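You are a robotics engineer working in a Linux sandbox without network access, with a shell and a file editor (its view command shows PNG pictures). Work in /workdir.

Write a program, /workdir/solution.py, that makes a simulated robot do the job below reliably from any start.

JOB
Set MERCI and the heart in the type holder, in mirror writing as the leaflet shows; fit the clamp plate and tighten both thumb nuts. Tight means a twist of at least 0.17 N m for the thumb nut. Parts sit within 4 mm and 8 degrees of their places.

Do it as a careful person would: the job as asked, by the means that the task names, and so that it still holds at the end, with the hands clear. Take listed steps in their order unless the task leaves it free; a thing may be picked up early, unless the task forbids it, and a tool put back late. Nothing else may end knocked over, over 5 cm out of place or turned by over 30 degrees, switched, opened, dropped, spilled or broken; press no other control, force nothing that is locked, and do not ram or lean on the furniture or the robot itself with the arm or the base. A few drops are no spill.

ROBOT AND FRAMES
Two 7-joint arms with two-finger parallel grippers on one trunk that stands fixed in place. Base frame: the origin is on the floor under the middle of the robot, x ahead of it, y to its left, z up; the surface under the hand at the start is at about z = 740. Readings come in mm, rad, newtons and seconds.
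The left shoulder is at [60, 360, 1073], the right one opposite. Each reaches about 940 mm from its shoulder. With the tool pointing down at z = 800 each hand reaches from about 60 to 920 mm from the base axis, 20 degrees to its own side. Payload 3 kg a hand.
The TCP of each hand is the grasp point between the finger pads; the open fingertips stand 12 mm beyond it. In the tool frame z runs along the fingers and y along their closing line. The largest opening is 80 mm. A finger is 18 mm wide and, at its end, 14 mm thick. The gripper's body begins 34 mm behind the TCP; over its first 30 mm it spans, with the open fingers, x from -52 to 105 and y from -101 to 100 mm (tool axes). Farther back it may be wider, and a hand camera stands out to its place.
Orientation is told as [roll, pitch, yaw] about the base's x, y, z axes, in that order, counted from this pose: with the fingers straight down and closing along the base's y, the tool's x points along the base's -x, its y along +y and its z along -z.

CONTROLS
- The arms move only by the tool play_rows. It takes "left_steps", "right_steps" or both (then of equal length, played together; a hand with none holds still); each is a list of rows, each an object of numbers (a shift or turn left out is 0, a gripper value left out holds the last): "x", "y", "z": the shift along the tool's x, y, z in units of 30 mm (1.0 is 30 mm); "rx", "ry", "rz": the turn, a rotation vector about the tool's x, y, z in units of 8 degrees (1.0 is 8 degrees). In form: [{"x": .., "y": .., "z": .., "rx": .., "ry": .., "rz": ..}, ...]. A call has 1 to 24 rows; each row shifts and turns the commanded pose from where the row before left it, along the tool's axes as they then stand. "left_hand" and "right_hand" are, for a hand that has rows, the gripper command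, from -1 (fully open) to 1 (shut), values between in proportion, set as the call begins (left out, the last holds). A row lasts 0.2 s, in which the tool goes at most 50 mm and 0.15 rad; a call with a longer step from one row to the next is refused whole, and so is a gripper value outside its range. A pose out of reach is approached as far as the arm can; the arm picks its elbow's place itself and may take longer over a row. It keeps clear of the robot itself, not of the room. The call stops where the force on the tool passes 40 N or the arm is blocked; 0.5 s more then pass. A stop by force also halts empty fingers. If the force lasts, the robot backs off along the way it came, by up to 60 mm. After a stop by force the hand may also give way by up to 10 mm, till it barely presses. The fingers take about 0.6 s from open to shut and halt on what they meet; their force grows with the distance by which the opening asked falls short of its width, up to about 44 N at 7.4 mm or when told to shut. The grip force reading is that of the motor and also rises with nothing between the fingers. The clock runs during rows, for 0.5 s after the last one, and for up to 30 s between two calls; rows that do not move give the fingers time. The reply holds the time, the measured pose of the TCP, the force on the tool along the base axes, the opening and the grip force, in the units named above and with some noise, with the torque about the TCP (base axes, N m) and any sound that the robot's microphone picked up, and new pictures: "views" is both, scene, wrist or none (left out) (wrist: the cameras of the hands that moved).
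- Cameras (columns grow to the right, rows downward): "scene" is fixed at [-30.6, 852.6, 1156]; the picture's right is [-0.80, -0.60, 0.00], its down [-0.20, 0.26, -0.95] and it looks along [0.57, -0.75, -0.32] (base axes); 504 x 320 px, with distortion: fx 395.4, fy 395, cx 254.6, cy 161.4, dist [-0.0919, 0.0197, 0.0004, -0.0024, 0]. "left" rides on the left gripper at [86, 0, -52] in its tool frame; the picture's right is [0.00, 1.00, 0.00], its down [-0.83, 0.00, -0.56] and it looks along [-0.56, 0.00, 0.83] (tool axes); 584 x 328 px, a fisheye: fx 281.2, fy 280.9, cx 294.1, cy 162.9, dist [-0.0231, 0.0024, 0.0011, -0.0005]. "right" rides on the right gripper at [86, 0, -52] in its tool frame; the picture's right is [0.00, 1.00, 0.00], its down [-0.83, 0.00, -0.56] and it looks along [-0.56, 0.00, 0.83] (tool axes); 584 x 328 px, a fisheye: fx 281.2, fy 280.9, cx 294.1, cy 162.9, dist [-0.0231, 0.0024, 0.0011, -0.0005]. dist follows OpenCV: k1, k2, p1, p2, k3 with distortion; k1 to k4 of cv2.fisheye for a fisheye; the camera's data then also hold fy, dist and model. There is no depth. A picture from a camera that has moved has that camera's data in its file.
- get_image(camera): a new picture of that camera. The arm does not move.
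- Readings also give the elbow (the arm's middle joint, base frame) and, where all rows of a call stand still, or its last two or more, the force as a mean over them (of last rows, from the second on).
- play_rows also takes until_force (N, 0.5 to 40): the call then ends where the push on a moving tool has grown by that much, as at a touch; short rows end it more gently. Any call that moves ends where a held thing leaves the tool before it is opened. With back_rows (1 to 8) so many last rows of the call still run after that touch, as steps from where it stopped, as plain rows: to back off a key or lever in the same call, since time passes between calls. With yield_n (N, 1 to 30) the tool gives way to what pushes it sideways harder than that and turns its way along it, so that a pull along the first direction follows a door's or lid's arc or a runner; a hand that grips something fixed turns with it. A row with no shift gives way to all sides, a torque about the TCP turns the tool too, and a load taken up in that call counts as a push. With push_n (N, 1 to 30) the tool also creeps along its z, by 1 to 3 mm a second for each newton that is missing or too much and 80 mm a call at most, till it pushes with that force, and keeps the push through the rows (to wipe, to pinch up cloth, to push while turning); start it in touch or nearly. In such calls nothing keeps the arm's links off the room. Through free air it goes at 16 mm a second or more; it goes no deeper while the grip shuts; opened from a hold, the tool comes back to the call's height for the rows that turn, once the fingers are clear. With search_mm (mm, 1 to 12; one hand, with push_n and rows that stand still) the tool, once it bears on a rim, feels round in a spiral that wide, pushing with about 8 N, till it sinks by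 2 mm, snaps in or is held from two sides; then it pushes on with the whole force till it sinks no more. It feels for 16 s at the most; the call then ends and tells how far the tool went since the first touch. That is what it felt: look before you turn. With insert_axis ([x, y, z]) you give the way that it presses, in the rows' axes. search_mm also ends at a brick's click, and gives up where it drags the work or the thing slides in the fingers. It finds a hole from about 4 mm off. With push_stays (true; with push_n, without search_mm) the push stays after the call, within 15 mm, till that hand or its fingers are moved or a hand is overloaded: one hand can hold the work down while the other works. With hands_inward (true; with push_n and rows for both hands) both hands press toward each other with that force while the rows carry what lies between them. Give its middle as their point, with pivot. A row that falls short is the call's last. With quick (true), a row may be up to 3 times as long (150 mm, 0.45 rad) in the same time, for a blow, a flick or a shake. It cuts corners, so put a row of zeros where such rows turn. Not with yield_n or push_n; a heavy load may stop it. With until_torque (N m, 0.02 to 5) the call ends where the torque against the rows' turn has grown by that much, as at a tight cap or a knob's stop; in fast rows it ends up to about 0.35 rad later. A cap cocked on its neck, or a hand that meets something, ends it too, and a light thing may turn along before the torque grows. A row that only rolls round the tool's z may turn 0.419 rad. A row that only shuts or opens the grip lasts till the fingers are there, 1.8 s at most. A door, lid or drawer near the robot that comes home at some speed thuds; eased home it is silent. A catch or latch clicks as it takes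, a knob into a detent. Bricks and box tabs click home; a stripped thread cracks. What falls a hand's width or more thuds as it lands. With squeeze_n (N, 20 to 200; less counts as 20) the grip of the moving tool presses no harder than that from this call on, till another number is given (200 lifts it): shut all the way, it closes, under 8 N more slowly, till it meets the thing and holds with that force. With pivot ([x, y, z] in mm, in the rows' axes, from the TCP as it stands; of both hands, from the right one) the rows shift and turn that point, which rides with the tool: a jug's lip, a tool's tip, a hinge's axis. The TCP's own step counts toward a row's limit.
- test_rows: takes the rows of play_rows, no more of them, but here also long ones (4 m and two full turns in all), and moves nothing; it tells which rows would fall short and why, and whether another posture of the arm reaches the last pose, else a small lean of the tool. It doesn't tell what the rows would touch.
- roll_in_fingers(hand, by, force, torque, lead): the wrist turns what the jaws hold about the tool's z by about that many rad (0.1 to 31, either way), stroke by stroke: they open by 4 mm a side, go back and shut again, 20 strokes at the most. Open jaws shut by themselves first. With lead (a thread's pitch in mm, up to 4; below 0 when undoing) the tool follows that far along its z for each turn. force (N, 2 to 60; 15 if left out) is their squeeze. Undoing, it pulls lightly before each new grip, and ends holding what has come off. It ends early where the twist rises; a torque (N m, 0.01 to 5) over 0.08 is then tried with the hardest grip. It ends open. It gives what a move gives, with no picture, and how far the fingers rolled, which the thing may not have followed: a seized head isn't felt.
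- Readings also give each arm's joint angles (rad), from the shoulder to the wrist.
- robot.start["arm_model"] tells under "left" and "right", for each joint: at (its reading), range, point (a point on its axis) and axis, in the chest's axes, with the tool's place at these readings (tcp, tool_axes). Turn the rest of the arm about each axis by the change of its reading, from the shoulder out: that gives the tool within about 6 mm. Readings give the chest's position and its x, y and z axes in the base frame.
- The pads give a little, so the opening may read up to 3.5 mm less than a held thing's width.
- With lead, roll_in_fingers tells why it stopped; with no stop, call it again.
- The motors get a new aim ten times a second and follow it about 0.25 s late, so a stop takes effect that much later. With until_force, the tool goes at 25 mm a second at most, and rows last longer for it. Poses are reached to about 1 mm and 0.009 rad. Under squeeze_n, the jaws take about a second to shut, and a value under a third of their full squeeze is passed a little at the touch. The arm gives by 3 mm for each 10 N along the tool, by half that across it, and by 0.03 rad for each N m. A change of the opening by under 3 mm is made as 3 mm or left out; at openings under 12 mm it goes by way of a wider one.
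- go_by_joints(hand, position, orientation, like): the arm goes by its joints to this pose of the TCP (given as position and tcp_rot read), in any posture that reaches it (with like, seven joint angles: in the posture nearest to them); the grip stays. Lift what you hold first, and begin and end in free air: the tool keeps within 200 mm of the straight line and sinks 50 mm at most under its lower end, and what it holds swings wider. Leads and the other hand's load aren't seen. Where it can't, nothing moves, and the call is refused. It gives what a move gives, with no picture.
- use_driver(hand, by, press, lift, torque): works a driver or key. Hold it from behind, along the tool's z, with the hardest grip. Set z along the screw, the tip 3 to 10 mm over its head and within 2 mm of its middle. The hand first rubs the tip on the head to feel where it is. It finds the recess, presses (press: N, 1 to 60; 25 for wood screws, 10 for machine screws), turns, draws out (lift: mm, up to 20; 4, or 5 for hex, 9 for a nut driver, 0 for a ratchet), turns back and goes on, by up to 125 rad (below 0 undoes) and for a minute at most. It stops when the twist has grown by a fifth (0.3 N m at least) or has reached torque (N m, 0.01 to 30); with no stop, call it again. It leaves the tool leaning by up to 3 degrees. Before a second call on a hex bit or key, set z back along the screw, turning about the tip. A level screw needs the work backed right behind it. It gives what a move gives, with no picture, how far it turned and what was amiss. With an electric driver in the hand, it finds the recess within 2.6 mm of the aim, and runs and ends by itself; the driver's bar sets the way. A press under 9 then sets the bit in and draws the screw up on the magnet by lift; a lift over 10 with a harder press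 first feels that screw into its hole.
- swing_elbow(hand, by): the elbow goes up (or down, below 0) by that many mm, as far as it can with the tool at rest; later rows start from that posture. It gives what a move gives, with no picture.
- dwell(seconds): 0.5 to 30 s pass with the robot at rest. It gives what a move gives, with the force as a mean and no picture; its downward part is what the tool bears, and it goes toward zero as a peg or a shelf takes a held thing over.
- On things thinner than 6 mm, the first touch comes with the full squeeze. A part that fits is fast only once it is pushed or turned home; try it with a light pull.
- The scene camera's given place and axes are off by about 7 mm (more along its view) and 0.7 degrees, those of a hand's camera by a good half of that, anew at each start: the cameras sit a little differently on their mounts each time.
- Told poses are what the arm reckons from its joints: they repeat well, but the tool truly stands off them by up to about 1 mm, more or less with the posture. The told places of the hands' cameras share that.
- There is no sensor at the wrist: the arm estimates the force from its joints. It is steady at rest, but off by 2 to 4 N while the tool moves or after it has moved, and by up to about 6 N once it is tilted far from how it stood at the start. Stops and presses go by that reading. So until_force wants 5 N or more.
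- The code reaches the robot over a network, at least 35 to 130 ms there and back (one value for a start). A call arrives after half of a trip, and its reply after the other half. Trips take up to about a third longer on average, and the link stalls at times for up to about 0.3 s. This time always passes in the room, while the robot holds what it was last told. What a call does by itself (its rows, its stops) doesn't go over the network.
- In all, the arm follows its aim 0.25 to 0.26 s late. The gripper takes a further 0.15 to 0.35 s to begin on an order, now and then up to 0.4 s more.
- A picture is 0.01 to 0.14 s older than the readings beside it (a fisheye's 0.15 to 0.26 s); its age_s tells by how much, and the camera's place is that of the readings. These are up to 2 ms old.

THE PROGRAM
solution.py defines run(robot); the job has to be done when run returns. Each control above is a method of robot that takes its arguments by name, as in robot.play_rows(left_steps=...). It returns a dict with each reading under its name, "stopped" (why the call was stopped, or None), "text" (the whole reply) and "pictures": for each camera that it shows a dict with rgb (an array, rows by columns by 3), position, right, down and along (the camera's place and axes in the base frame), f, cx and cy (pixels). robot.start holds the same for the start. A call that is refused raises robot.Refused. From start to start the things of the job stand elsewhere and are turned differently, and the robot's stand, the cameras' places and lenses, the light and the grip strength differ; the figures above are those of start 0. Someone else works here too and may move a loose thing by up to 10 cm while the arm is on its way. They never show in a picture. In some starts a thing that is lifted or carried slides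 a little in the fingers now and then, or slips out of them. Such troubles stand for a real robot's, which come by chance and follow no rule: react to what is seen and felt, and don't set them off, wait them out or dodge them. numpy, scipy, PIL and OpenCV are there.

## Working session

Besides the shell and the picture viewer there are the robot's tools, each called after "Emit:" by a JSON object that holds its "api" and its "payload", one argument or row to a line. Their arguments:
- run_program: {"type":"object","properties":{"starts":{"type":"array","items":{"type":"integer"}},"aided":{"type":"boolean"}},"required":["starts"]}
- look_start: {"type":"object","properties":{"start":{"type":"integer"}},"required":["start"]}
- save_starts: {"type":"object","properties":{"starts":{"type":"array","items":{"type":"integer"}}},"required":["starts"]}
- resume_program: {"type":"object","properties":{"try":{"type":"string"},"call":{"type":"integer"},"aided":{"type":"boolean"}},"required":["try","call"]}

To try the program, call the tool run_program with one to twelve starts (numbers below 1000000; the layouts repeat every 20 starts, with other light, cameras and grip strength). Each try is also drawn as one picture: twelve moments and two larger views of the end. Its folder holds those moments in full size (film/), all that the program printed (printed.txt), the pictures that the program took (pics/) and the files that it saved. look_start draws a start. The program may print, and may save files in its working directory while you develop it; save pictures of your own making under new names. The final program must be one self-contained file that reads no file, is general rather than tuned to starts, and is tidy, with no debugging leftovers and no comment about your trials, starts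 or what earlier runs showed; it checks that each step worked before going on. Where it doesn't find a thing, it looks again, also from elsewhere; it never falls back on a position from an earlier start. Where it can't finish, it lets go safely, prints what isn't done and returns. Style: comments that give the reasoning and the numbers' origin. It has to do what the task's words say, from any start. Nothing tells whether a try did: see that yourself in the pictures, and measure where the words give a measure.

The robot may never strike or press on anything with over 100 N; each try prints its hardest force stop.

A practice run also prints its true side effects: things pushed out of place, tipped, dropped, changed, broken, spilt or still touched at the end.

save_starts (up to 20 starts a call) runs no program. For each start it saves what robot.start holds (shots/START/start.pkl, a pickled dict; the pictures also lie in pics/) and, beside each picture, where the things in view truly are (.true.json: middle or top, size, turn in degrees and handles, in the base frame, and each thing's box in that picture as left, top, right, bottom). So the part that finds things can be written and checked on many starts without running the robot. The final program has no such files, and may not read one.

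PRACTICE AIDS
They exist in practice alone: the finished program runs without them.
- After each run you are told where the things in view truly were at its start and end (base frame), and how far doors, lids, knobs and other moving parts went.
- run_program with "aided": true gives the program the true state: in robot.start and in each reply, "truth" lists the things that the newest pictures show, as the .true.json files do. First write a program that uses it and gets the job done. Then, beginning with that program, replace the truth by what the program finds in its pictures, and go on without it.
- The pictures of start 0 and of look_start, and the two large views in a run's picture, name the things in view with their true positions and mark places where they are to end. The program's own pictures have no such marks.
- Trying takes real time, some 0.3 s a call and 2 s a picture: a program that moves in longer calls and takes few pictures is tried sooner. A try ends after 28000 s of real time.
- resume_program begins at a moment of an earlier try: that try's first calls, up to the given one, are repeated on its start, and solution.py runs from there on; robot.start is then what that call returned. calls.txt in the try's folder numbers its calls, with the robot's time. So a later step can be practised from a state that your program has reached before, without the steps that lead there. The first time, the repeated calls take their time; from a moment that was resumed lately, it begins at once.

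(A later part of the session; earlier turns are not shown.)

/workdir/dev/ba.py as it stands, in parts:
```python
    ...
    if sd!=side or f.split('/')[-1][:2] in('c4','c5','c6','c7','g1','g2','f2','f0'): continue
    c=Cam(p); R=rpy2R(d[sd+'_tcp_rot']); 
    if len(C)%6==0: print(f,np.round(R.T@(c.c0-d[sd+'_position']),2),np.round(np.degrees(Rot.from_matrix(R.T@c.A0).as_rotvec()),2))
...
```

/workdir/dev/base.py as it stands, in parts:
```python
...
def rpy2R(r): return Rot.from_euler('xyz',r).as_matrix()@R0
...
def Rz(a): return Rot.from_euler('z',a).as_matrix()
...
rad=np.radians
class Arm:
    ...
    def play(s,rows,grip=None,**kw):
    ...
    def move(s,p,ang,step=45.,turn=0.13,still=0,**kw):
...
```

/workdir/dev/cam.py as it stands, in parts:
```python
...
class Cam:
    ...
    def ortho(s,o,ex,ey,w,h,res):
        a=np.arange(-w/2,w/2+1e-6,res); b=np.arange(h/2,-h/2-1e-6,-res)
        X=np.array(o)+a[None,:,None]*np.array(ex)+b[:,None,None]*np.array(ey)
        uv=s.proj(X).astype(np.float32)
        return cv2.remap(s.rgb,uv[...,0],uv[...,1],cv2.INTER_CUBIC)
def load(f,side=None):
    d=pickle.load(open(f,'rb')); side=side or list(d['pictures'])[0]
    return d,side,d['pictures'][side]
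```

```bash
cd /workdir; cat > dev/t1.py <<'E'
import sys; sys.path.insert(0,'dev')
from cam import *
for side in ('right','left'):
  for f in sorted(glob.glob('runs/004_start1/*.pkl')):
    d,sd,p=load(f)
    if sd!=side: continue
    c=Cam(p); R=rpy2R(d[sd+'_tcp_rot']); 
    print(f[-7:],np.round(c.c0-d[sd+'_position']-R@[86,0,-52],1),np.round(R.T@(c.c0-d[sd+'_position']),1),d[sd+'_position'],np.round(np.degrees(d[sd+'_tcp_rot'])))
E
python3 dev/t1.py
sed -e "s/c=Cam(p); R=rpy2R(d\[sd+'_tcp_rot'\]); /R=rpy2R(d[sd+'_tcp_rot']); p['position']=d[sd+'_position']+R@[86,0,-52]; c=Cam(p)/" -e "s/if n==6: np.save.*//" dev/ba.py > dev/ba2.py; python3 dev/ba2.py right | tail -6
```

```text
/f0.pkl [ 0.2  0.3 -0.2] [ 85.8   0.3 -51.8] [450.5, -180.4, 900.8] [-0. -0. -0.]
f20.pkl [ 0.2  0.3 -0.2] [ 85.8   0.3 -51.8] [450.5, -180.4, 900.8] [-0. -0. -0.]
/h0.pkl [0.4 0.2 0.2] [ 85.8   0.1 -52.4] [593.5, -55.1, 868.9] [ 0. 34. 10.]
/h1.pkl [ 0.3  0.1 -0.2] [ 85.6   0.1 -51.8] [526.8, -67.5, 873.7] [-0.  0. 10.]
h10.pkl [ 0.8  0.6 -0.2] [ 86.5   0.9 -51.8] [550.9, -53.5, 848.5] [  0.  -0. -80.]
h11.pkl [ 0.4  0.7 -0.2] [ 86.6   0.5 -52. ] [543.2, -9.2, 862.3] [  0. -15. -80.]
h12.pkl [ 0.7  0.9 -0.2] [ 86.6   0.8 -51.5] [499.8, -108.2, 810.0] [  0.  25. -80.]
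h13.pkl [ 0.4  0.3 -0.3] [ 85.5   0.2 -51.8] [513.4, -70.1, 817.0] [ 0. 10. 10.]
h14.pkl [0.8 0.8 0.1] [ 86.6   0.9 -51.8] [617.8, -86.7, 810.1] [  0.  25. -80.]
h15.pkl [ 0.3  0.2 -0.2] [ 85.7   0.2 -51.9] [632.0, -49.3, 817.3] [ 0. 10. 10.]
/h2.pkl [ 0.7  0.1 -0.3] [ 85.5  -0.5 -51.8] [551.8, -65.0, 867.4] [ 0. 10. 55.]
/h3.pkl [ 0.5 -0.2 -0. ] [ 86.3  -0.5 -51.8] [546.2, -21.6, 818.9] [  0.  34. 100.]
/h4.pkl [0.7 0.4 0.1] [ 85.8  -0.7 -52.1] [554.6, -72.6, 848.6] [ -0.  -0. 100.]
/h5.pkl [0.9 0.4 0.4] [ 86.6  -0.9 -52.3] [555.3, -64.6, 867.1] [  0.  10. 145.]
/h6.pkl [ 1.2  0.5 -0. ] [ 87.2  -0.2 -51.5] [538.7, -65.3, 876.1] [  -0.   20. -170.]
/h7.pkl [ 1.   0.1 -0.6] [ 86.2  -1.  -51.4] [562.4, -118.0, 862.6] [  0. -15. 100.]
/h8.pkl [ 0.6  0.6 -0.1] [ 85.9   0.9 -51.9] [551.0, -61.9, 867.4] [  0.  10. -35.]
/h9.pkl [0.8 0.6 0.2] [ 86.5   0.9 -51.9] [559.9, -104.5, 818.8] [  0.  34. -80.]
/n0.pkl [0.7 0.7 0.3] [ 85.6   0.7 -52.6] [449.1, -244.5, 780.1] [ 0. 34.  0.]
/n1.pkl [ 0.4  0.5 -0.4] [ 85.6   0.5 -51.6] [426.3, -244.4, 798.9] [ 0.  0. -0.]
/n2.pkl [ 0.4  0.4 -0.1] [ 85.6   0.4 -51.8] [397.1, -244.2, 822.1] [  0. -10.   0.]
/n3.pkl [ 0.9 -0.1 -0.3] [ 86.1  -0.9 -51.7] [408.2, -226.2, 798.2] [-0.  0. 90.]
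/n4.pkl [ 1.1  0.4 -0.4] [ 87.1  -0.4 -51.6] [390.1, -244.2, 798.6] [ -0.   0. 180.]
/p0.pkl [0.2 0.4 0.3] [ 85.9   0.4 -52.4] [634.9, -248.9, 837.7] [ 0. 34. 13.]
/p1.pkl [0.4 0.2 0.1] [ 85.6   0.1 -52.1] [590.8, -259.4, 839.1] [-0. -0. 13.]
/p2.pkl [ 0.6  0.1 -0.2] [ 85.5   0.  -51.7] [548.3, -268.9, 855.0] [  0. -15.  13.]
/p3.pkl [ 0.9  0.7 -0. ] [ 85.9   1.1 -52. ] [596.3, -260.0, 857.0] [ -0.  10. -50.]
/p4.pkl [ 0.7 -0.  -0.2] [ 85.8  -0.6 -51.9] [595.2, -257.0, 857.4] [ 0. 10. 70.]
/p5.pkl [ 0.8 -0.2  0. ] [ 86.5  -0.7 -51.9] [597.3, -264.6, 875.5] [  0.  10. 110.]
/g0.pkl [ 0.5  0.3 -0.3] [ 86.4   0.5 -52.1] [450.0, 29.6, 930.6] [ -1. -55. -89.]
/g1.pkl [ 0.5  0.3 -0.3] [ 86.4   0.5 -52.1] [450.0, 29.4, 930.6] [ -1. -55. -89.]
/g2.pkl [ 0.4  0.3 -0.3] [ 86.4   0.4 -52.1] [450.0, 29.4, 930.6] [ -1. -55. -89.]
sA0.pkl [ 0.5 -0.2  0.5] [ 85.9  -0.2 -52.7] [514.2, 260.4, 800.4] [-0. 34. -0.]
sA1.pkl [0.4 0.5 0.4] [ 86.5   0.4 -52.4] [473.3, 244.5, 823.3] [  0.   0. -90.]
sA2.pkl [ 1.4  0.1 -0. ] [ 87.4  -0.1 -52. ] [457.5, 260.5, 823.4] [   0.    0. -180.]
sC0.pkl [ 0.6 -0.   0.4] [ 85.7  -0.  -52.7] [393.1, 105.7, 794.0] [ 0. 34. -0.]
sC1.pkl [ 0.4 -0.2  0.5] [ 85.8  -0.4 -52.5] [363.9, 115.2, 816.9] [ 0. -0. 37.]
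sC2.pkl [ 0.6  0.  -0.3] [ 85.6   0.5 -51.7] [360.7, 93.7, 817.2] [  0.   0. -53.]
sE0.pkl [0.1 0.  0.3] [ 86.    0.  -52.3] [441.2, 151.3, 794.2] [-0. 34. -0.]
sE1.pkl [0.5 0.1 0.2] [ 85.7   0.3 -52.2] [412.5, 143.2, 816.7] [ -0.  -0. -31.]
sE2.pkl [1.  0.2 0.3] [ 86.7   0.8 -52.3] [390.8, 138.1, 817.0] [   0.    0. -121.]
sH0.pkl [0.  0.1 0.4] [ 86.2   0.1 -52.3] [506.8, 425.3, 794.5] [ 0. 34.  0.]
sH1.pkl [ 0.2 -0.2  0.1] [ 85.7  -0.  -52.1] [477.5, 416.3, 817.3] [ -0.   0. -38.]
sH2.pkl [1.2 0.3 0.2] [ 87.    0.8 -52.2] [455.4, 413.9, 816.8] [  -0.    0. -128.]
sI0.pkl [ 0.2 -0.1  0.6] [ 86.1  -0.1 -52.6] [424.0, 284.4, 793.5] [ 0. 34. -0.]
sI1.pkl [ 0.5 -0.1  0.3] [ 85.5  -0.1 -52.3] [398.2, 284.7, 816.2] [0. 0. 3.]
sI2.pkl [ 0.3  0.6 -0.1] [ 86.5   0.3 -51.9] [383.4, 268.6, 816.2] [  0.   0. -87.]
sI3.pkl [ 0.8 -0.3  0.2] [ 86.4  -0.8 -52.2] [382.0, 300.0, 816.4] [ 0. -0. 93.]
sI4.pkl [ 1.1 -0.3  0.2] [ 87.1   0.3 -52.2] [367.3, 283.5, 816.4] [  -0.   -0. -177.]
sL0.pkl [ 0.8 -0.   0.2] [ 85.5  -0.  -52.6] [576.6, 208.3, 800.5] [ 0. 34.  0.]
sL1.pkl [0.8 0.4 0.1] [ 86.4   0.8 -52.1] [535.3, 193.0, 823.1] [  0.   0. -90.]
sL2.pkl [1.2 0.2 0.4] [ 87.2  -0.2 -52.4] [519.6, 208.8, 823.0] [  -0.   -0. -180.]
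sM0.pkl [0.4 0.2 0.3] [ 85.8   0.2 -52.5] [727.8, 281.9, 795.5] [ 0. 34.  0.]
sM1.pkl [ 0.6 -0.4  0.2] [ 86.2  -0.7 -52.2] [690.8, 296.8, 817.1] [ 0.  0. 74.]
sM2.pkl [0.4 0.2 0.4] [ 85.6   0.3 -52.4] [701.3, 277.4, 817.3] [ -0.   0. -16.]
sR0.pkl [0.3 0.2 0. ] [ 85.8   0.3 -52.1] [707.5, 153.4, 881.5] [  0.  10. -19.]
[ 5.4474e+00  2.4540e-01  5.0017e+00  1.9000e-03 -9.0000e-04  3.1000e-03] 
 sd [0.0377 0.0252 0.0248 0.0001 0.0001 0.0001] med 0.2540504491829164 2.459953453755604
[ 5.4605e+00  1.6550e-01  4.8931e+00  2.8000e-03 -4.0000e-04  3.1000e-03
  4.0000e-04  1.5870e-01 -3.1910e-01  0.0000e+00] 
 sd [4.230e-02 4.060e-02 1.024e-01 4.000e-04 7.000e-04 1.000e-04 4.000e-04
 2.108e-01 1.311e-01 3.000e-04] med 0.2537462370771223 2.459953453755604
```

```bash
cd /workdir; cat > dev/t2.py <<'E'
import sys; sys.path.insert(0,'dev')
from cam import *
e=np.load('dev/e1_right.npy')
def grid(im,w,h,res,st=10):
    im=np.ascontiguousarray(im[:,:,::-1])
    for x in np.arange(-(w//2//st)*st,w/2,st):
        c=int(round((x+w/2)/res)); cv2.line(im,(c,0),(c,8),(0,0,255),1); cv2.putText(im,'%d'%x,(c-8,20),0,0.35,(0,0,255))
    for y in np.arange(-(h//2//st)*st,h/2,st):
        c=int(round((h/2-y)/res)); cv2.line(im,(0,c),(8,c),(0,0,255),1); cv2.putText(im,'%d'%y,(10,c+4),0,0.35,(0,0,255))
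    return im
T=[]
A=Rz(rad(10)); 
for n in ('h3','h9','h4','h10','h7','h11','h12','h14'):
    c=Cam(load(f'runs/004_start1/{n}.pkl')[2],e)
    T.append(grid(c.ortho([553,-62,758],A[:,0],A[:,1],190,80,0.2),190,80,0.2))
cv2.imwrite('pics/m1.png',np.vstack([np.hstack(T[i:i+2]) for i in range(0,8,2)]))
E
python3 dev/t2.py
```

```text
(no output)
```

View /workdir/pics/m1.png

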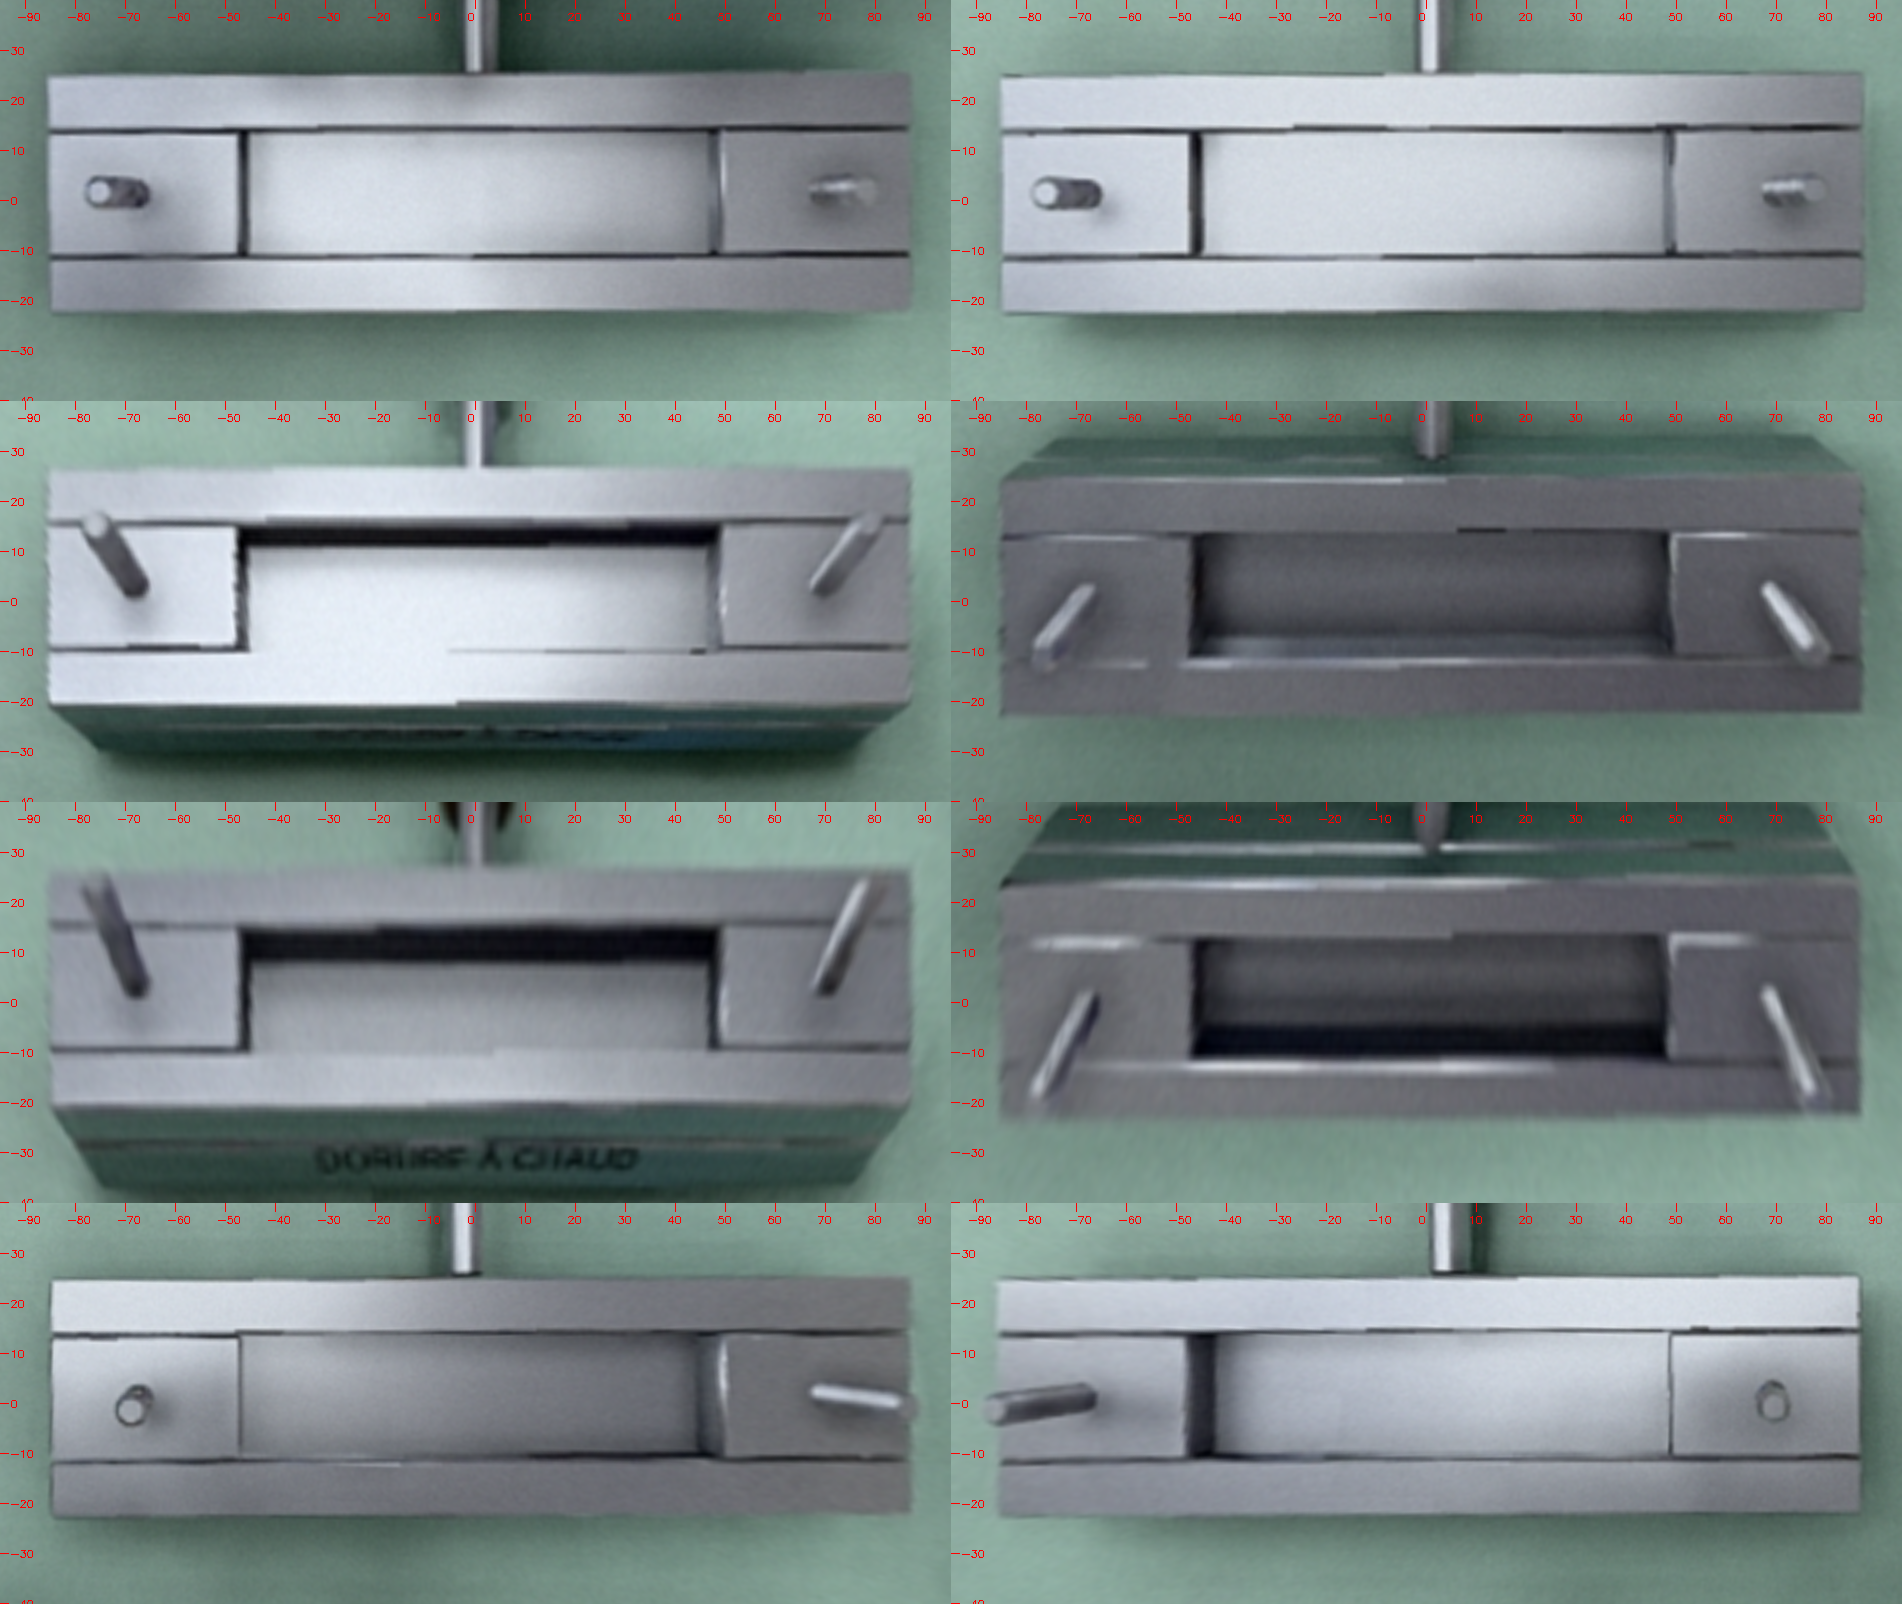

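```bash
cd /workdir; cat >> dev/cam.py <<'E'
def grid(im,w,h,res,st=10,name=''):
    im=np.ascontiguousarray(im[:,:,::-1])
    for x in np.arange(-(w//2//st)*st,w/2,st):
        c=int(round((x+w/2)/res)); cv2.line(im,(c,0),(c,8),(0,0,255),1); cv2.putText(im,'%d'%x,(c-8,20),0,0.35,(0,0,255))
    for y in np.arange(-(h//2//st)*st,h/2,st):
        c=int(round((h/2-y)/res)); cv2.line(im,(0,c),(8,c),(0,0,255),1); cv2.putText(im,'%d'%y,(10,c+4),0,0.35,(0,0,255))
    cv2.putText(im,name,(im.shape[1]-70,im.shape[0]-5),0,0.5,(0,0,255))
    return im
def sheet(T,cols,f='pics/m1.png'):
    h=max(i.shape[0] for i in T); w=max(i.shape[1] for i in T); rows=(len(T)+cols-1)//cols
    M=np.zeros((rows*h,cols*w,3),np.uint8)
    for k,i in enumerate(T): M[k//cols*h:k//cols*h+i.shape[0],k%cols*w:k%cols*w+i.shape[1]]=i
    cv2.imwrite(f,M)
E
cat > dev/t2.py <<'E'
import sys; sys.path.insert(0,'dev')
from cam import *
e=np.load('dev/e1_right.npy'); el=np.load('dev/e1_left.npy')
T=[]
A=Rz(rad(-77)); 
for n in ('p0','p1','p3','p4'):
    c=Cam(load(f'runs/004_start1/{n}.pkl')[2],e)
    im=c.ortho([595,-258,759],A[:,0],A[:,1],190,64,0.2); im=(255*(im/255.)**0.6).astype(np.uint8)
    T.append(grid(im,190,64,0.2,name=n))
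A=Rz(rad(10)); O=np.array([553,-62,760.])+A@[1,1.6,0]
for n,y in (('h7',-23.75),('h7',0),('h7',12.5),('h4',12.5)):
    c=Cam(load(f'runs/004_start1/{n}.pkl')[2],e)
    T.append(grid(c.ortho(O+y*A[:,1],A[:,0],[0,0,1],190,50,0.2),190,50,0.2,5,name=n+' %d'%y))
sheet(T,2)
T=[]
c=Cam(load(f'runs/004_start1/g0.pkl')[2],el); d=load(f'runs/004_start1/g0.pkl')[0]
P=np.array(d['right_position'])
T.append(grid(c.ortho(P,[-1,0,0],[0,0,1],240,300,0.25)[:700],240,300,0.25))
c=Cam(load(f'runs/004_start1/g1.pkl')[2],el); d=load(f'runs/004_start1/g1.pkl')[0]
P=np.array(d['right_position'])
T.append(grid(c.ortho(P,[-1,0,0],[0,0,1],240,300,0.25)[:700],240,300,0.25))
for n,S,y in (('sI1',[383,284,755],3),('sE1',[400,152,755],-31),('sH1',[465,426,755],-38)):
    pass
sheet(T,2,'pics/m2.png')
T=[]
for n,S,y,w in (('I',[383,284,0],-177,11),('H',[465,426,0],-38,21),('C',[352,106,0],37,16),('E',[400,152,0],-31,12),('M',[687,282,0],74,19)):
    A=Rz(rad(y))
    for k in range(3):
        c=Cam(load(f'runs/004_start1/s{n}{k}.pkl')[2],el)
        T.append(grid(c.ortho(np.array(S)+[0,0,768.5],A[:,0],A[:,1],32,32,0.1),32,32,0.1,5,name=n))
    c=Cam(load(f'runs/004_start1/s{n}1.pkl')[2],el)
    sg=np.sign((c.pos-S)@A[:,0])
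    T.append(grid(c.ortho(np.array(S)+[0,0,755]+sg*w/2*A[:,0],A[:,1],[0,0,1],32,32,0.1),32,32,0.1,5,name=n))
    c=Cam(load(f'runs/004_start1/s{n}2.pkl')[2],el)
    sg=np.sign((c.pos-S)@A[:,1])
    T.append(grid(c.ortho(np.array(S)+[0,0,755]+sg*9*A[:,1],A[:,0],[0,0,1],32,32,0.1),32,32,0.1,5,name=n))
sheet(T,5,'pics/m3.png')
E
python3 dev/t2.py
```

```text
(no output)
```

View /workdir/pics/m1.png

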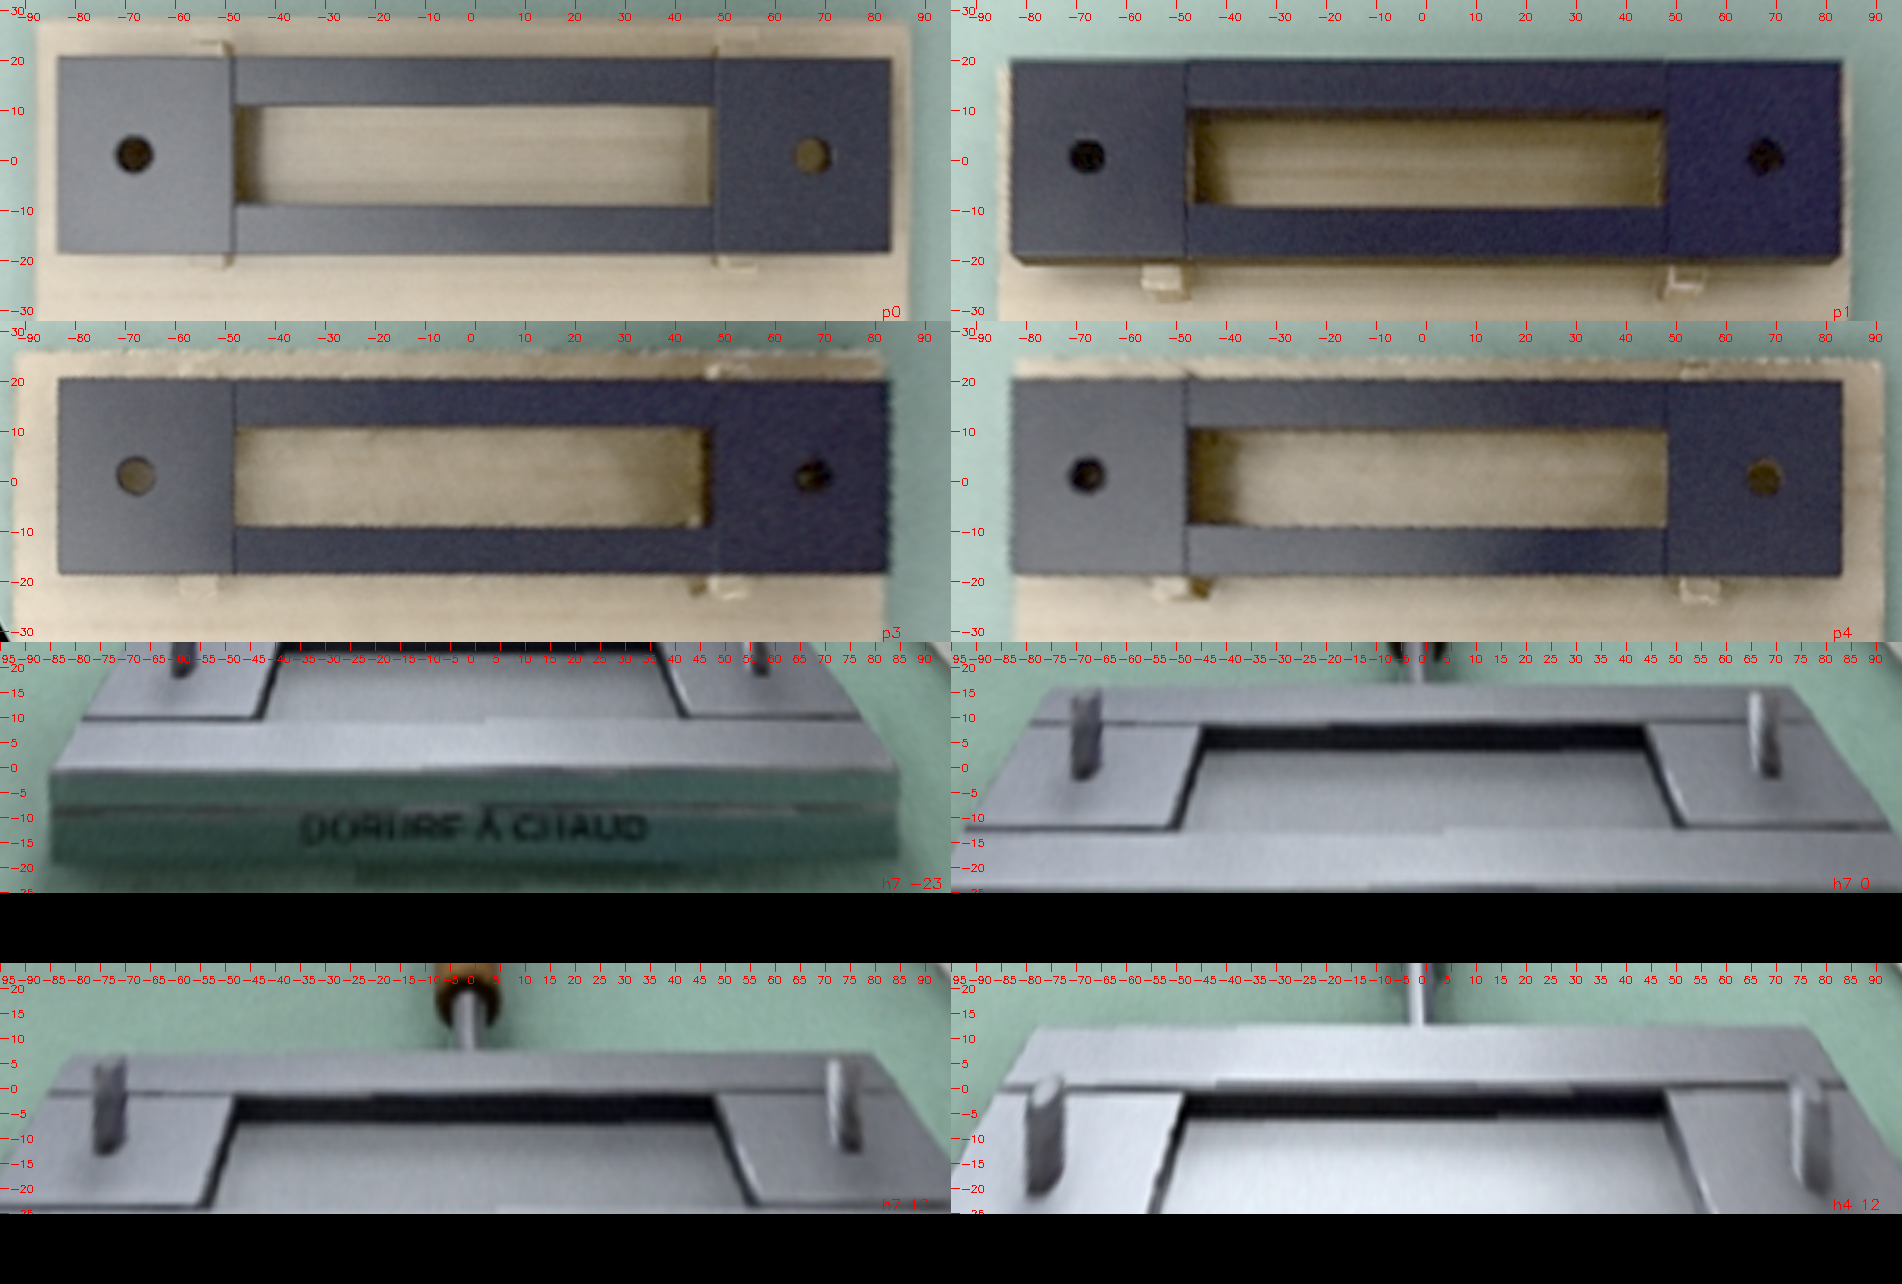

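View /workdir/pics/m2.png

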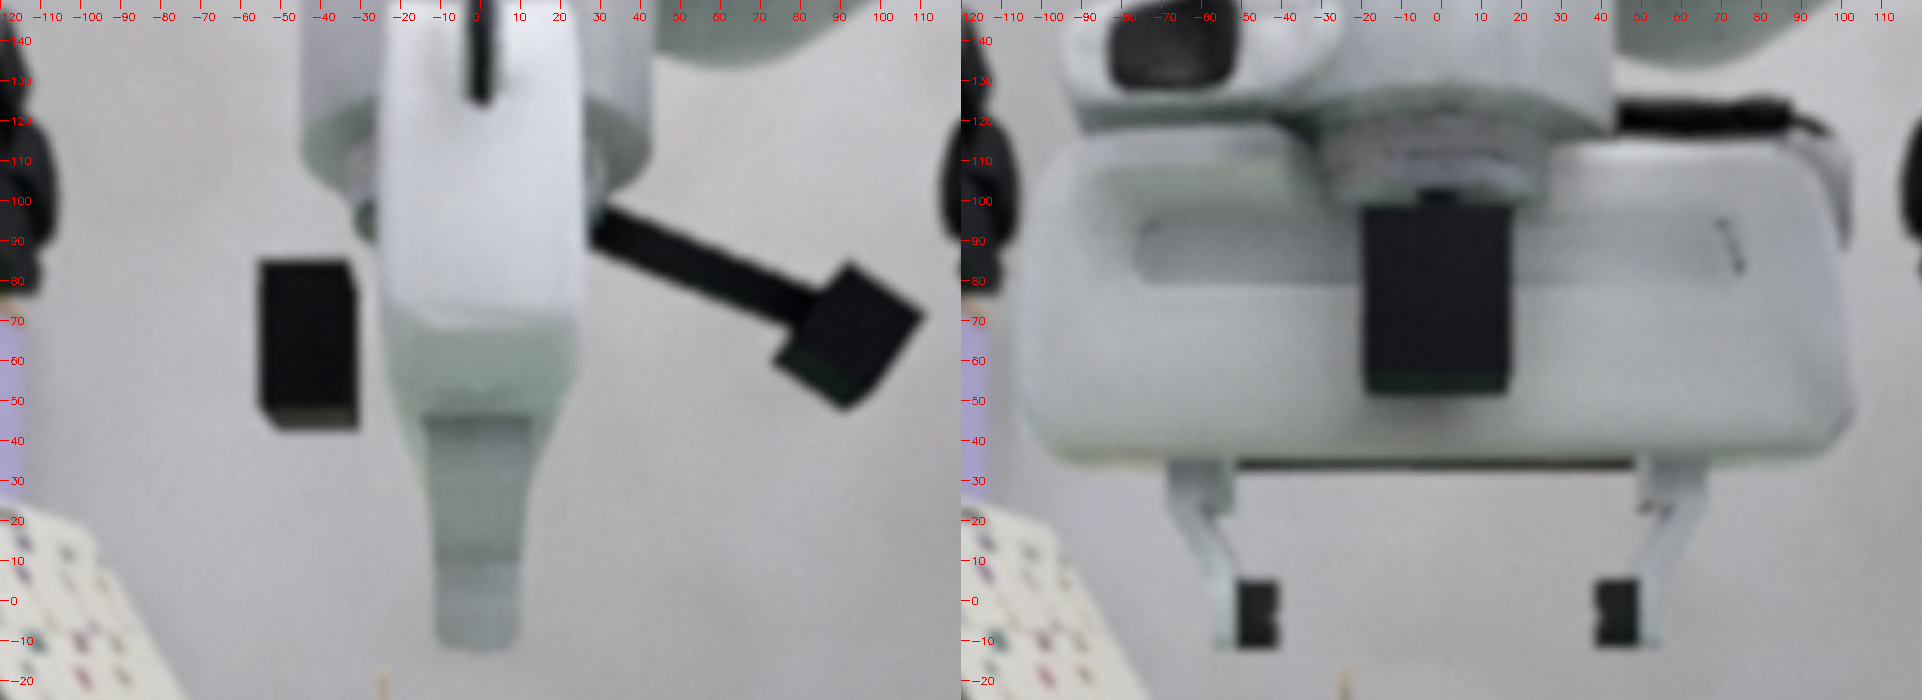

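View /workdir/pics/m3.png

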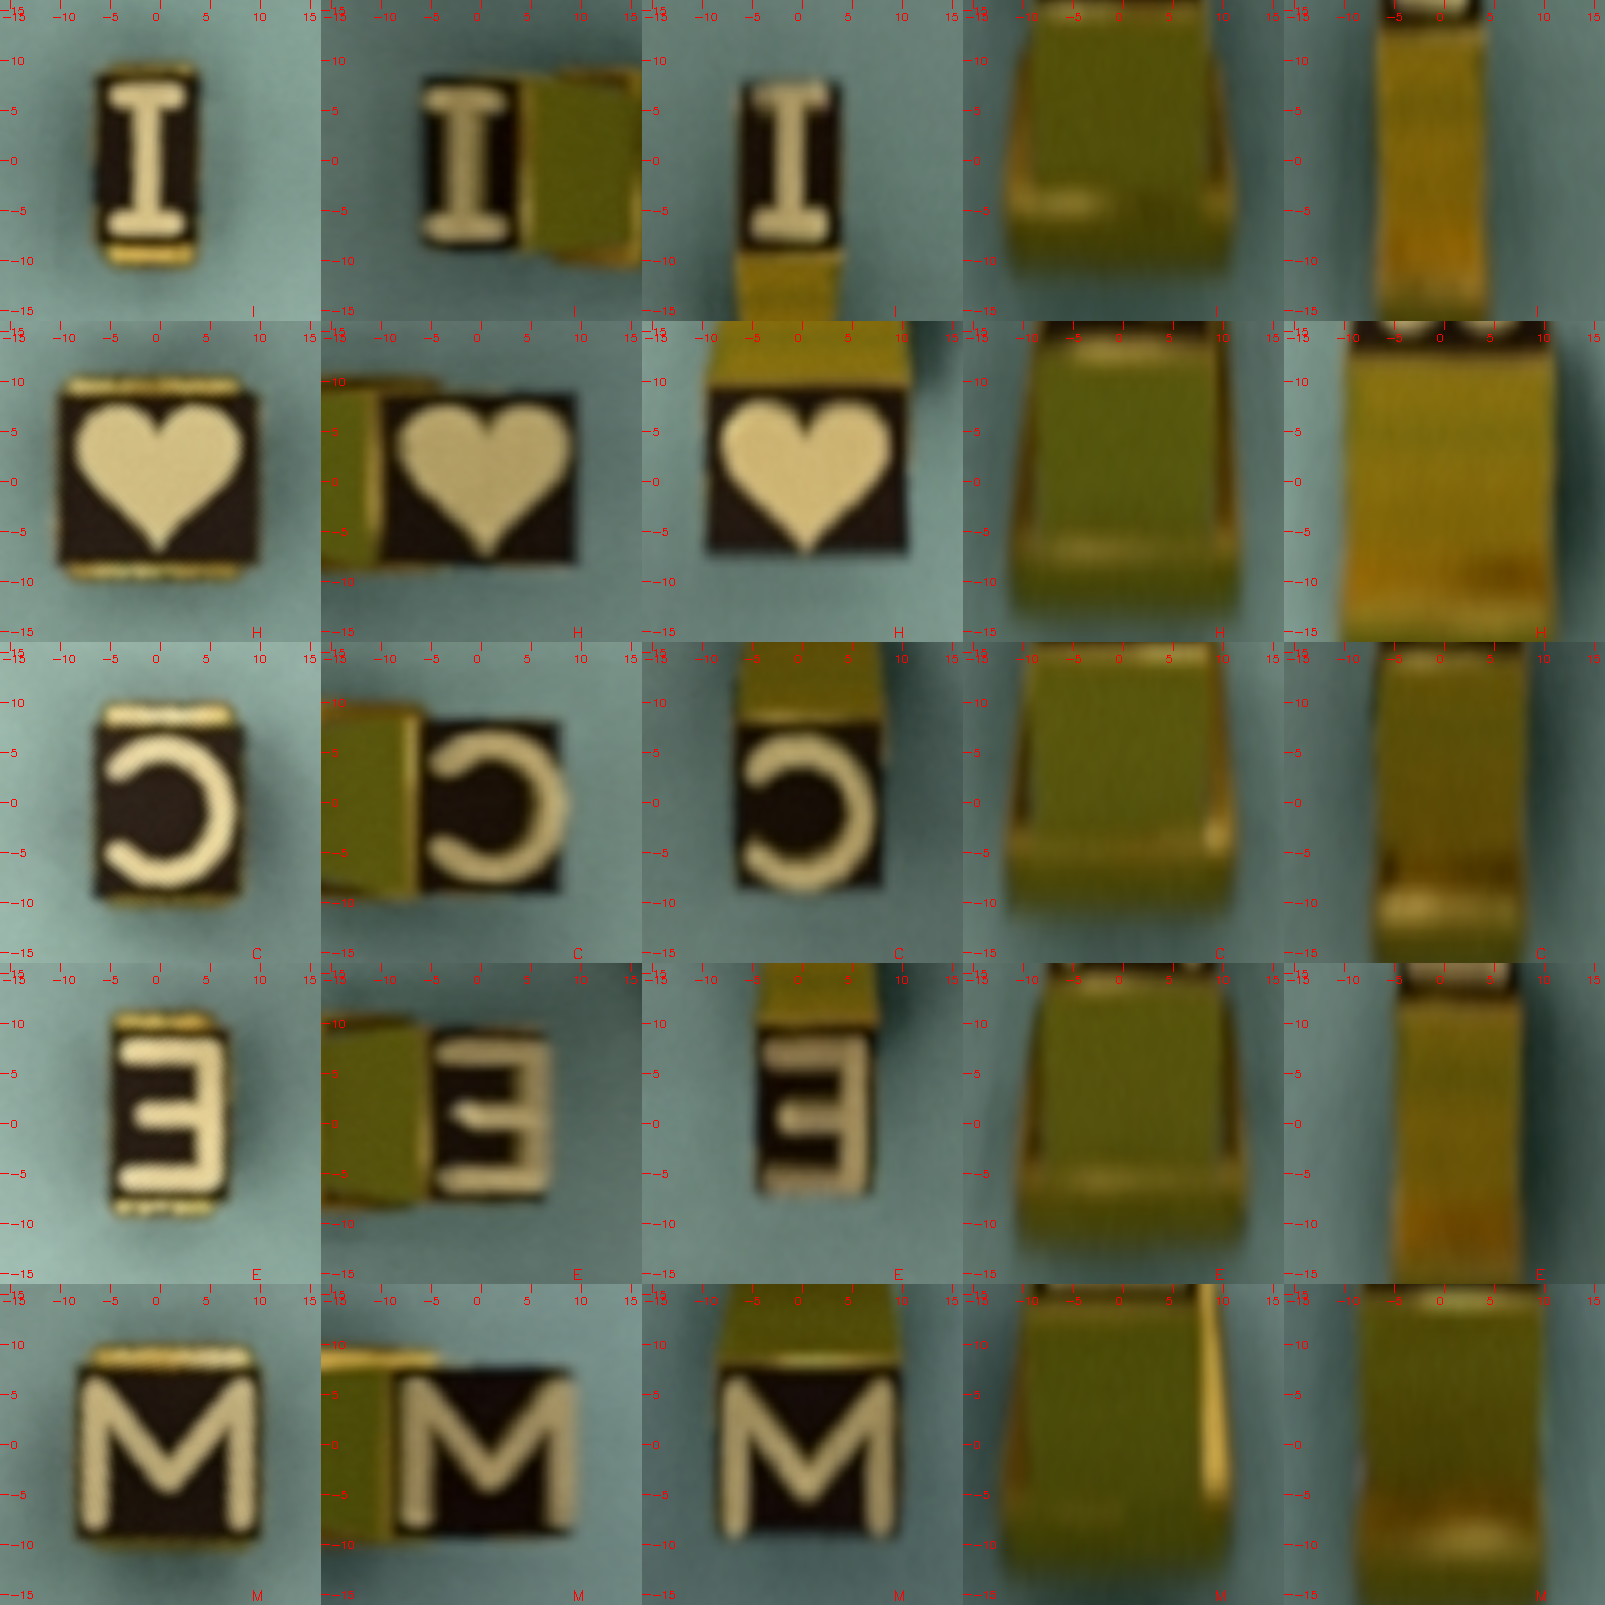

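```bash
cd /workdir; cat > dev/ex3.py <<'E'
import time
def onerow(p0,Ra,p1,Rb):
    d=Ra.T@(p1-p0)/30; r=Rot.from_matrix(Ra.T@Rb).as_rotvec()/rad(8)
    return {k:float(v) for k,v in zip(('x','y','z','rx','ry','rz'),np.r_[d,r])}
def touch(A,dz,f=6,step=2.0,**kw):
    n=int(min(24,np.ceil(dz/step))); d=A.R.T@np.array([0,0,-dz/n])/30
    p0=A.p.copy()
    r=A.play([dict(x=float(d[0]),y=float(d[1]),z=float(d[2]))]*n,until_force=f,**kw)
    print('touch from',p0,'->',r[A.side+'_position'],r[A.side+'_ft_force'],r[A.side+'_moment'],r['stopped'],r['t'],[ (k,v) for k,v in r.items() if k not in A.robot.start and k!='truth'])
    A.p=np.array(r[A.side+'_position']); return r
def run(robot):
    L=Arm(robot,'left'); Rr=Arm(robot,'right')
    L.move([450,300,880],[0])
    for i,p in enumerate(([326,371,768],[261,300,768],[283,258,768],[300,360,850],[357,431,768],[240,360,768],[790,149,768],[637,-200,790],[700,-200,860])):
        t=time.time()
        r=robot.test_rows(left_steps=[onerow(L.p,L.R,np.array(p,float),L.R)])
        print(p,round(time.time()-t,2),r['text'] if i>0 else r)
    Rr.move([480,-180,900],[0],grip=0)
    # table, holder top, pocket floor, stud, plate, nut
    Rr.move([480,-180,765],[0]); touch(Rr,20); Rr.move([480,-180,800],[0])
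    A=Rz(rad(10)); O=np.array([553,-62,0.])+A@[1,1.6,0]
    for nm,x,y,z,yaw in (('rim',0,21,780,100),('floor',0,0,780,100),('stud',-69,0,797,10)):
        p=O+A@[x,y,z]
        Rr.move([p[0],p[1],810],[yaw]);Rr.move(p,[yaw]); print(nm); touch(Rr,24); Rr.move([p[0],p[1],810],[yaw])
    for nm,p,yaw in (('nut',[408,-244,772],0),('plate',np.array([595,-258,780])+Rz(rad(-77))@[52,0,0],13)):
        Rr.move([p[0],p[1],810],[yaw]);Rr.move(p,[yaw]); print(nm); touch(Rr,20); Rr.move([p[0],p[1],810],[yaw])
    # tilt limits
    Rr.move([450,-400,850],[0])
    for pitch in (50,60,70,-35,-45):
        Rr.move([450,-400,850],[0,pitch]);Rr.move([450,-400,790],[0,pitch]); print('pitch',pitch); touch(Rr,40,step=2); Rr.move([450,-400,850],[0,pitch])
    L.move([520,330,830],[0],grip=0);L.move([600,400,800],[0]); L.move([600,400,765],[0]); touch(L,20); L.move([600,400,810],[0])
    L.move([465,426,810],[-38]);L.move([465,426,790],[-38]); touch(L,20); L.move([465,426,820],[-38])
E
cat dev/base.py dev/ex3.py > solution.py
```

```text
(no output)
```

Emit:
{"api": "run_program", "payload": {
  "starts": [1]
}}

```text
start 1: the program ran to its end; ended at 94 s after 64 calls; force stops 0; side effects: none; picture: runs/005_start1/film.png
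truly, at the start (base frame, mm): type holder middle [544.0, -11.0, 757.0], turned 10.0 degrees; heart stamp middle [465.0, 426.0, 754.0], turned -38.0 degrees; letter i stamp middle [383.0, 284.0, 754.0], turned -177.0 degrees; letter c stamp middle [352.0, 106.0, 754.0], turned 37.0 degrees; letter r stamp middle [714.0, 151.0, 754.0], turned -150.0 degrees; letter e stamp middle [400.0, 152.0, 754.0], turned -31.0 degrees; letter m stamp middle [687.0, 282.0, 754.0], turned 74.0 degrees; clamp plate middle [595.0, -258.0, 756.0], turned -77.0 degrees; thumb nut middle [408.0, -134.0, 746.0], turned -173.0 degrees; thumb nut middle [408.0, -244.0, 746.0], turned -163.0 degrees; letter a stamp middle [474.0, 261.0, 760.0], turned -90.0 degrees; leaflet middle [785.0, -104.0, 873.0], turned -82.0 degrees; letter l stamp middle [536.0, 209.0, 760.0], turned -90.0 degrees; type board middle [505.0, 235.0, 743.0], turned -90.0 degrees; clamp rest middle [566.0, -265.0, 747.0], turned -77.0 degrees; small flower middle [417.0, 543.0, 758.0], turned -56.0 degrees
truly, at the end (base frame, mm): type holder middle [544.0, -11.0, 757.0], turned 10.0 degrees; heart stamp middle [465.0, 426.0, 755.0], turned -38.0 degrees; letter i stamp middle [383.0, 284.0, 754.0], turned -177.0 degrees; letter c stamp middle [352.0, 106.0, 754.0], turned 37.0 degrees; letter r stamp middle [714.0, 151.0, 754.0], turned -150.0 degrees; letter e stamp middle [400.0, 152.0, 754.0], turned -31.0 degrees; letter m stamp middle [687.0, 282.0, 754.0], turned 74.0 degrees; clamp plate middle [595.0, -258.0, 756.0], turned -77.0 degrees; thumb nut middle [408.0, -134.0, 746.0], turned -173.0 degrees; thumb nut middle [408.0, -244.0, 746.0], turned -163.0 degrees; small flower middle [417.0, 543.0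, 758.0], turned -56.0 degrees; small bead middle [478.0, -529.0, 754.0], turned -90.0 degrees; small flower middle [484.0, 577.0, 758.0], turned -22.0 degrees; letter a stamp middle [474.0, 261.0, 760.0], turned -90.0 degrees; spacer bead middle [532.0, -529.0, 750.0], turned -90.0 degrees; small peg board middle [450.0, 610.0, 750.0], turned -90.0 degrees

right to [ 450. -400.  850.] err [ 0.5 -0.2 -0.5] [ 0.08  0.19 -0.03] t 82.3 F [-1.0, -0.9, -2.4] q [1.641, 0.712, -1.407, 2.831, 2.637, 0.684, -2.044]
left to [520. 330. 830.] err [0.1 0.8 0.1] [ 0.17  0.11 -0.17] t 83.5 F [0.2, -0.9, 0.0] q [0.014, 0.23, 0.045, 2.525, -0.035, 0.389, 0.087]
left to [600. 400. 800.] err [-0.4  0.8 -0.4] [ 0.11  0.11 -0.17] t 84.7 F [-0.1, -1.0, 0.3] q [-0.094, 0.464, 0.017, 2.238, -0.023, 0.443, -0.063]
left to [600. 400. 765.] err [-0.1 -0.2  0.8] [ 0.17 -0.11 -0.11] t 85.6 F [1.2, -0.7, 0.4] q [-0.087, 0.55, 0.012, 2.217, -0.026, 0.374, -0.056]
stopped stopped in row 8 (left hand): the force on the tool changed by as much as was asked; the commanded pose now lies on the row's line, as far along as the tool got
touch from [600. 400. 765.] -> [599.8, 400.3, 752.3] [1.4, -0.2, 1.5] [-0.03, 0.36, -0.08] stopped in row 8 (left hand): the force on the tool changed by as much as was asked; the commanded pose now lies on the row's line, as far along as the tool got 87.8 [("left joints allow a turn about the tool's z of", [4.363, -2.793]), ('stopped in row 8 (left hand)', "the force on the tool changed by as much as was asked; the commanded pose now lies on the row's line, as far along as the tool got")]
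left to [600. 400. 810.] err [-0.5  0.  -0.5] [ 0.17 -0.   -0.17] t 88.8 F [0.7, -0.5, -1.8] q [-0.091, 0.438, 0.016, 2.244, -0.023, 0.457, -0.058]
left to [465. 426. 810.] err [-0.2  0.4 -0.2] [-0.1  -0.22  0.01] t 90.6 F [0.8, 0.2, -0.6] q [-0.321, 0.201, 0.136, 2.684, -0.101, 0.255, -0.754]
left to [465. 426. 790.] err [-0.1 -0.3  0.3] [-0.09  0.07  0.01] t 91.5 F [0.7, -0.5, 0.1] q [-0.3, 0.269, 0.108, 2.667, -0.134, 0.209, -0.726]
stopped stopped in row 7 (left hand): the force on the tool changed by as much as was asked; the commanded pose now lies on the row's line, as far along as the tool got
touch from [465. 426. 790.] -> [465.1, 425.8, 781.3] [1.0, 0.0, -0.2] [0.0, 0.15, 0.09] stopped in row 7 (left hand): the force on the tool changed by as much as was asked; the commanded pose now lies on the row's line, as far along as the tool got 93.5 [("left joints allow a turn about the tool's z of", [3.665, -3.665]), ('stopped in row 7 (left hand)', "the force on the tool changed by as much as was asked; the commanded pose now lies on the row's line, as far along as the tool got")]
left to [465. 426. 820.] err [-0.4  0.2 -1.2] [-0.09  0.07  0.01] t 94.2 F [0.2, -0.2, -0.9] q [-0.333, 0.169, 0.154, 2.686, -0.086, 0.29, -0.763]
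```

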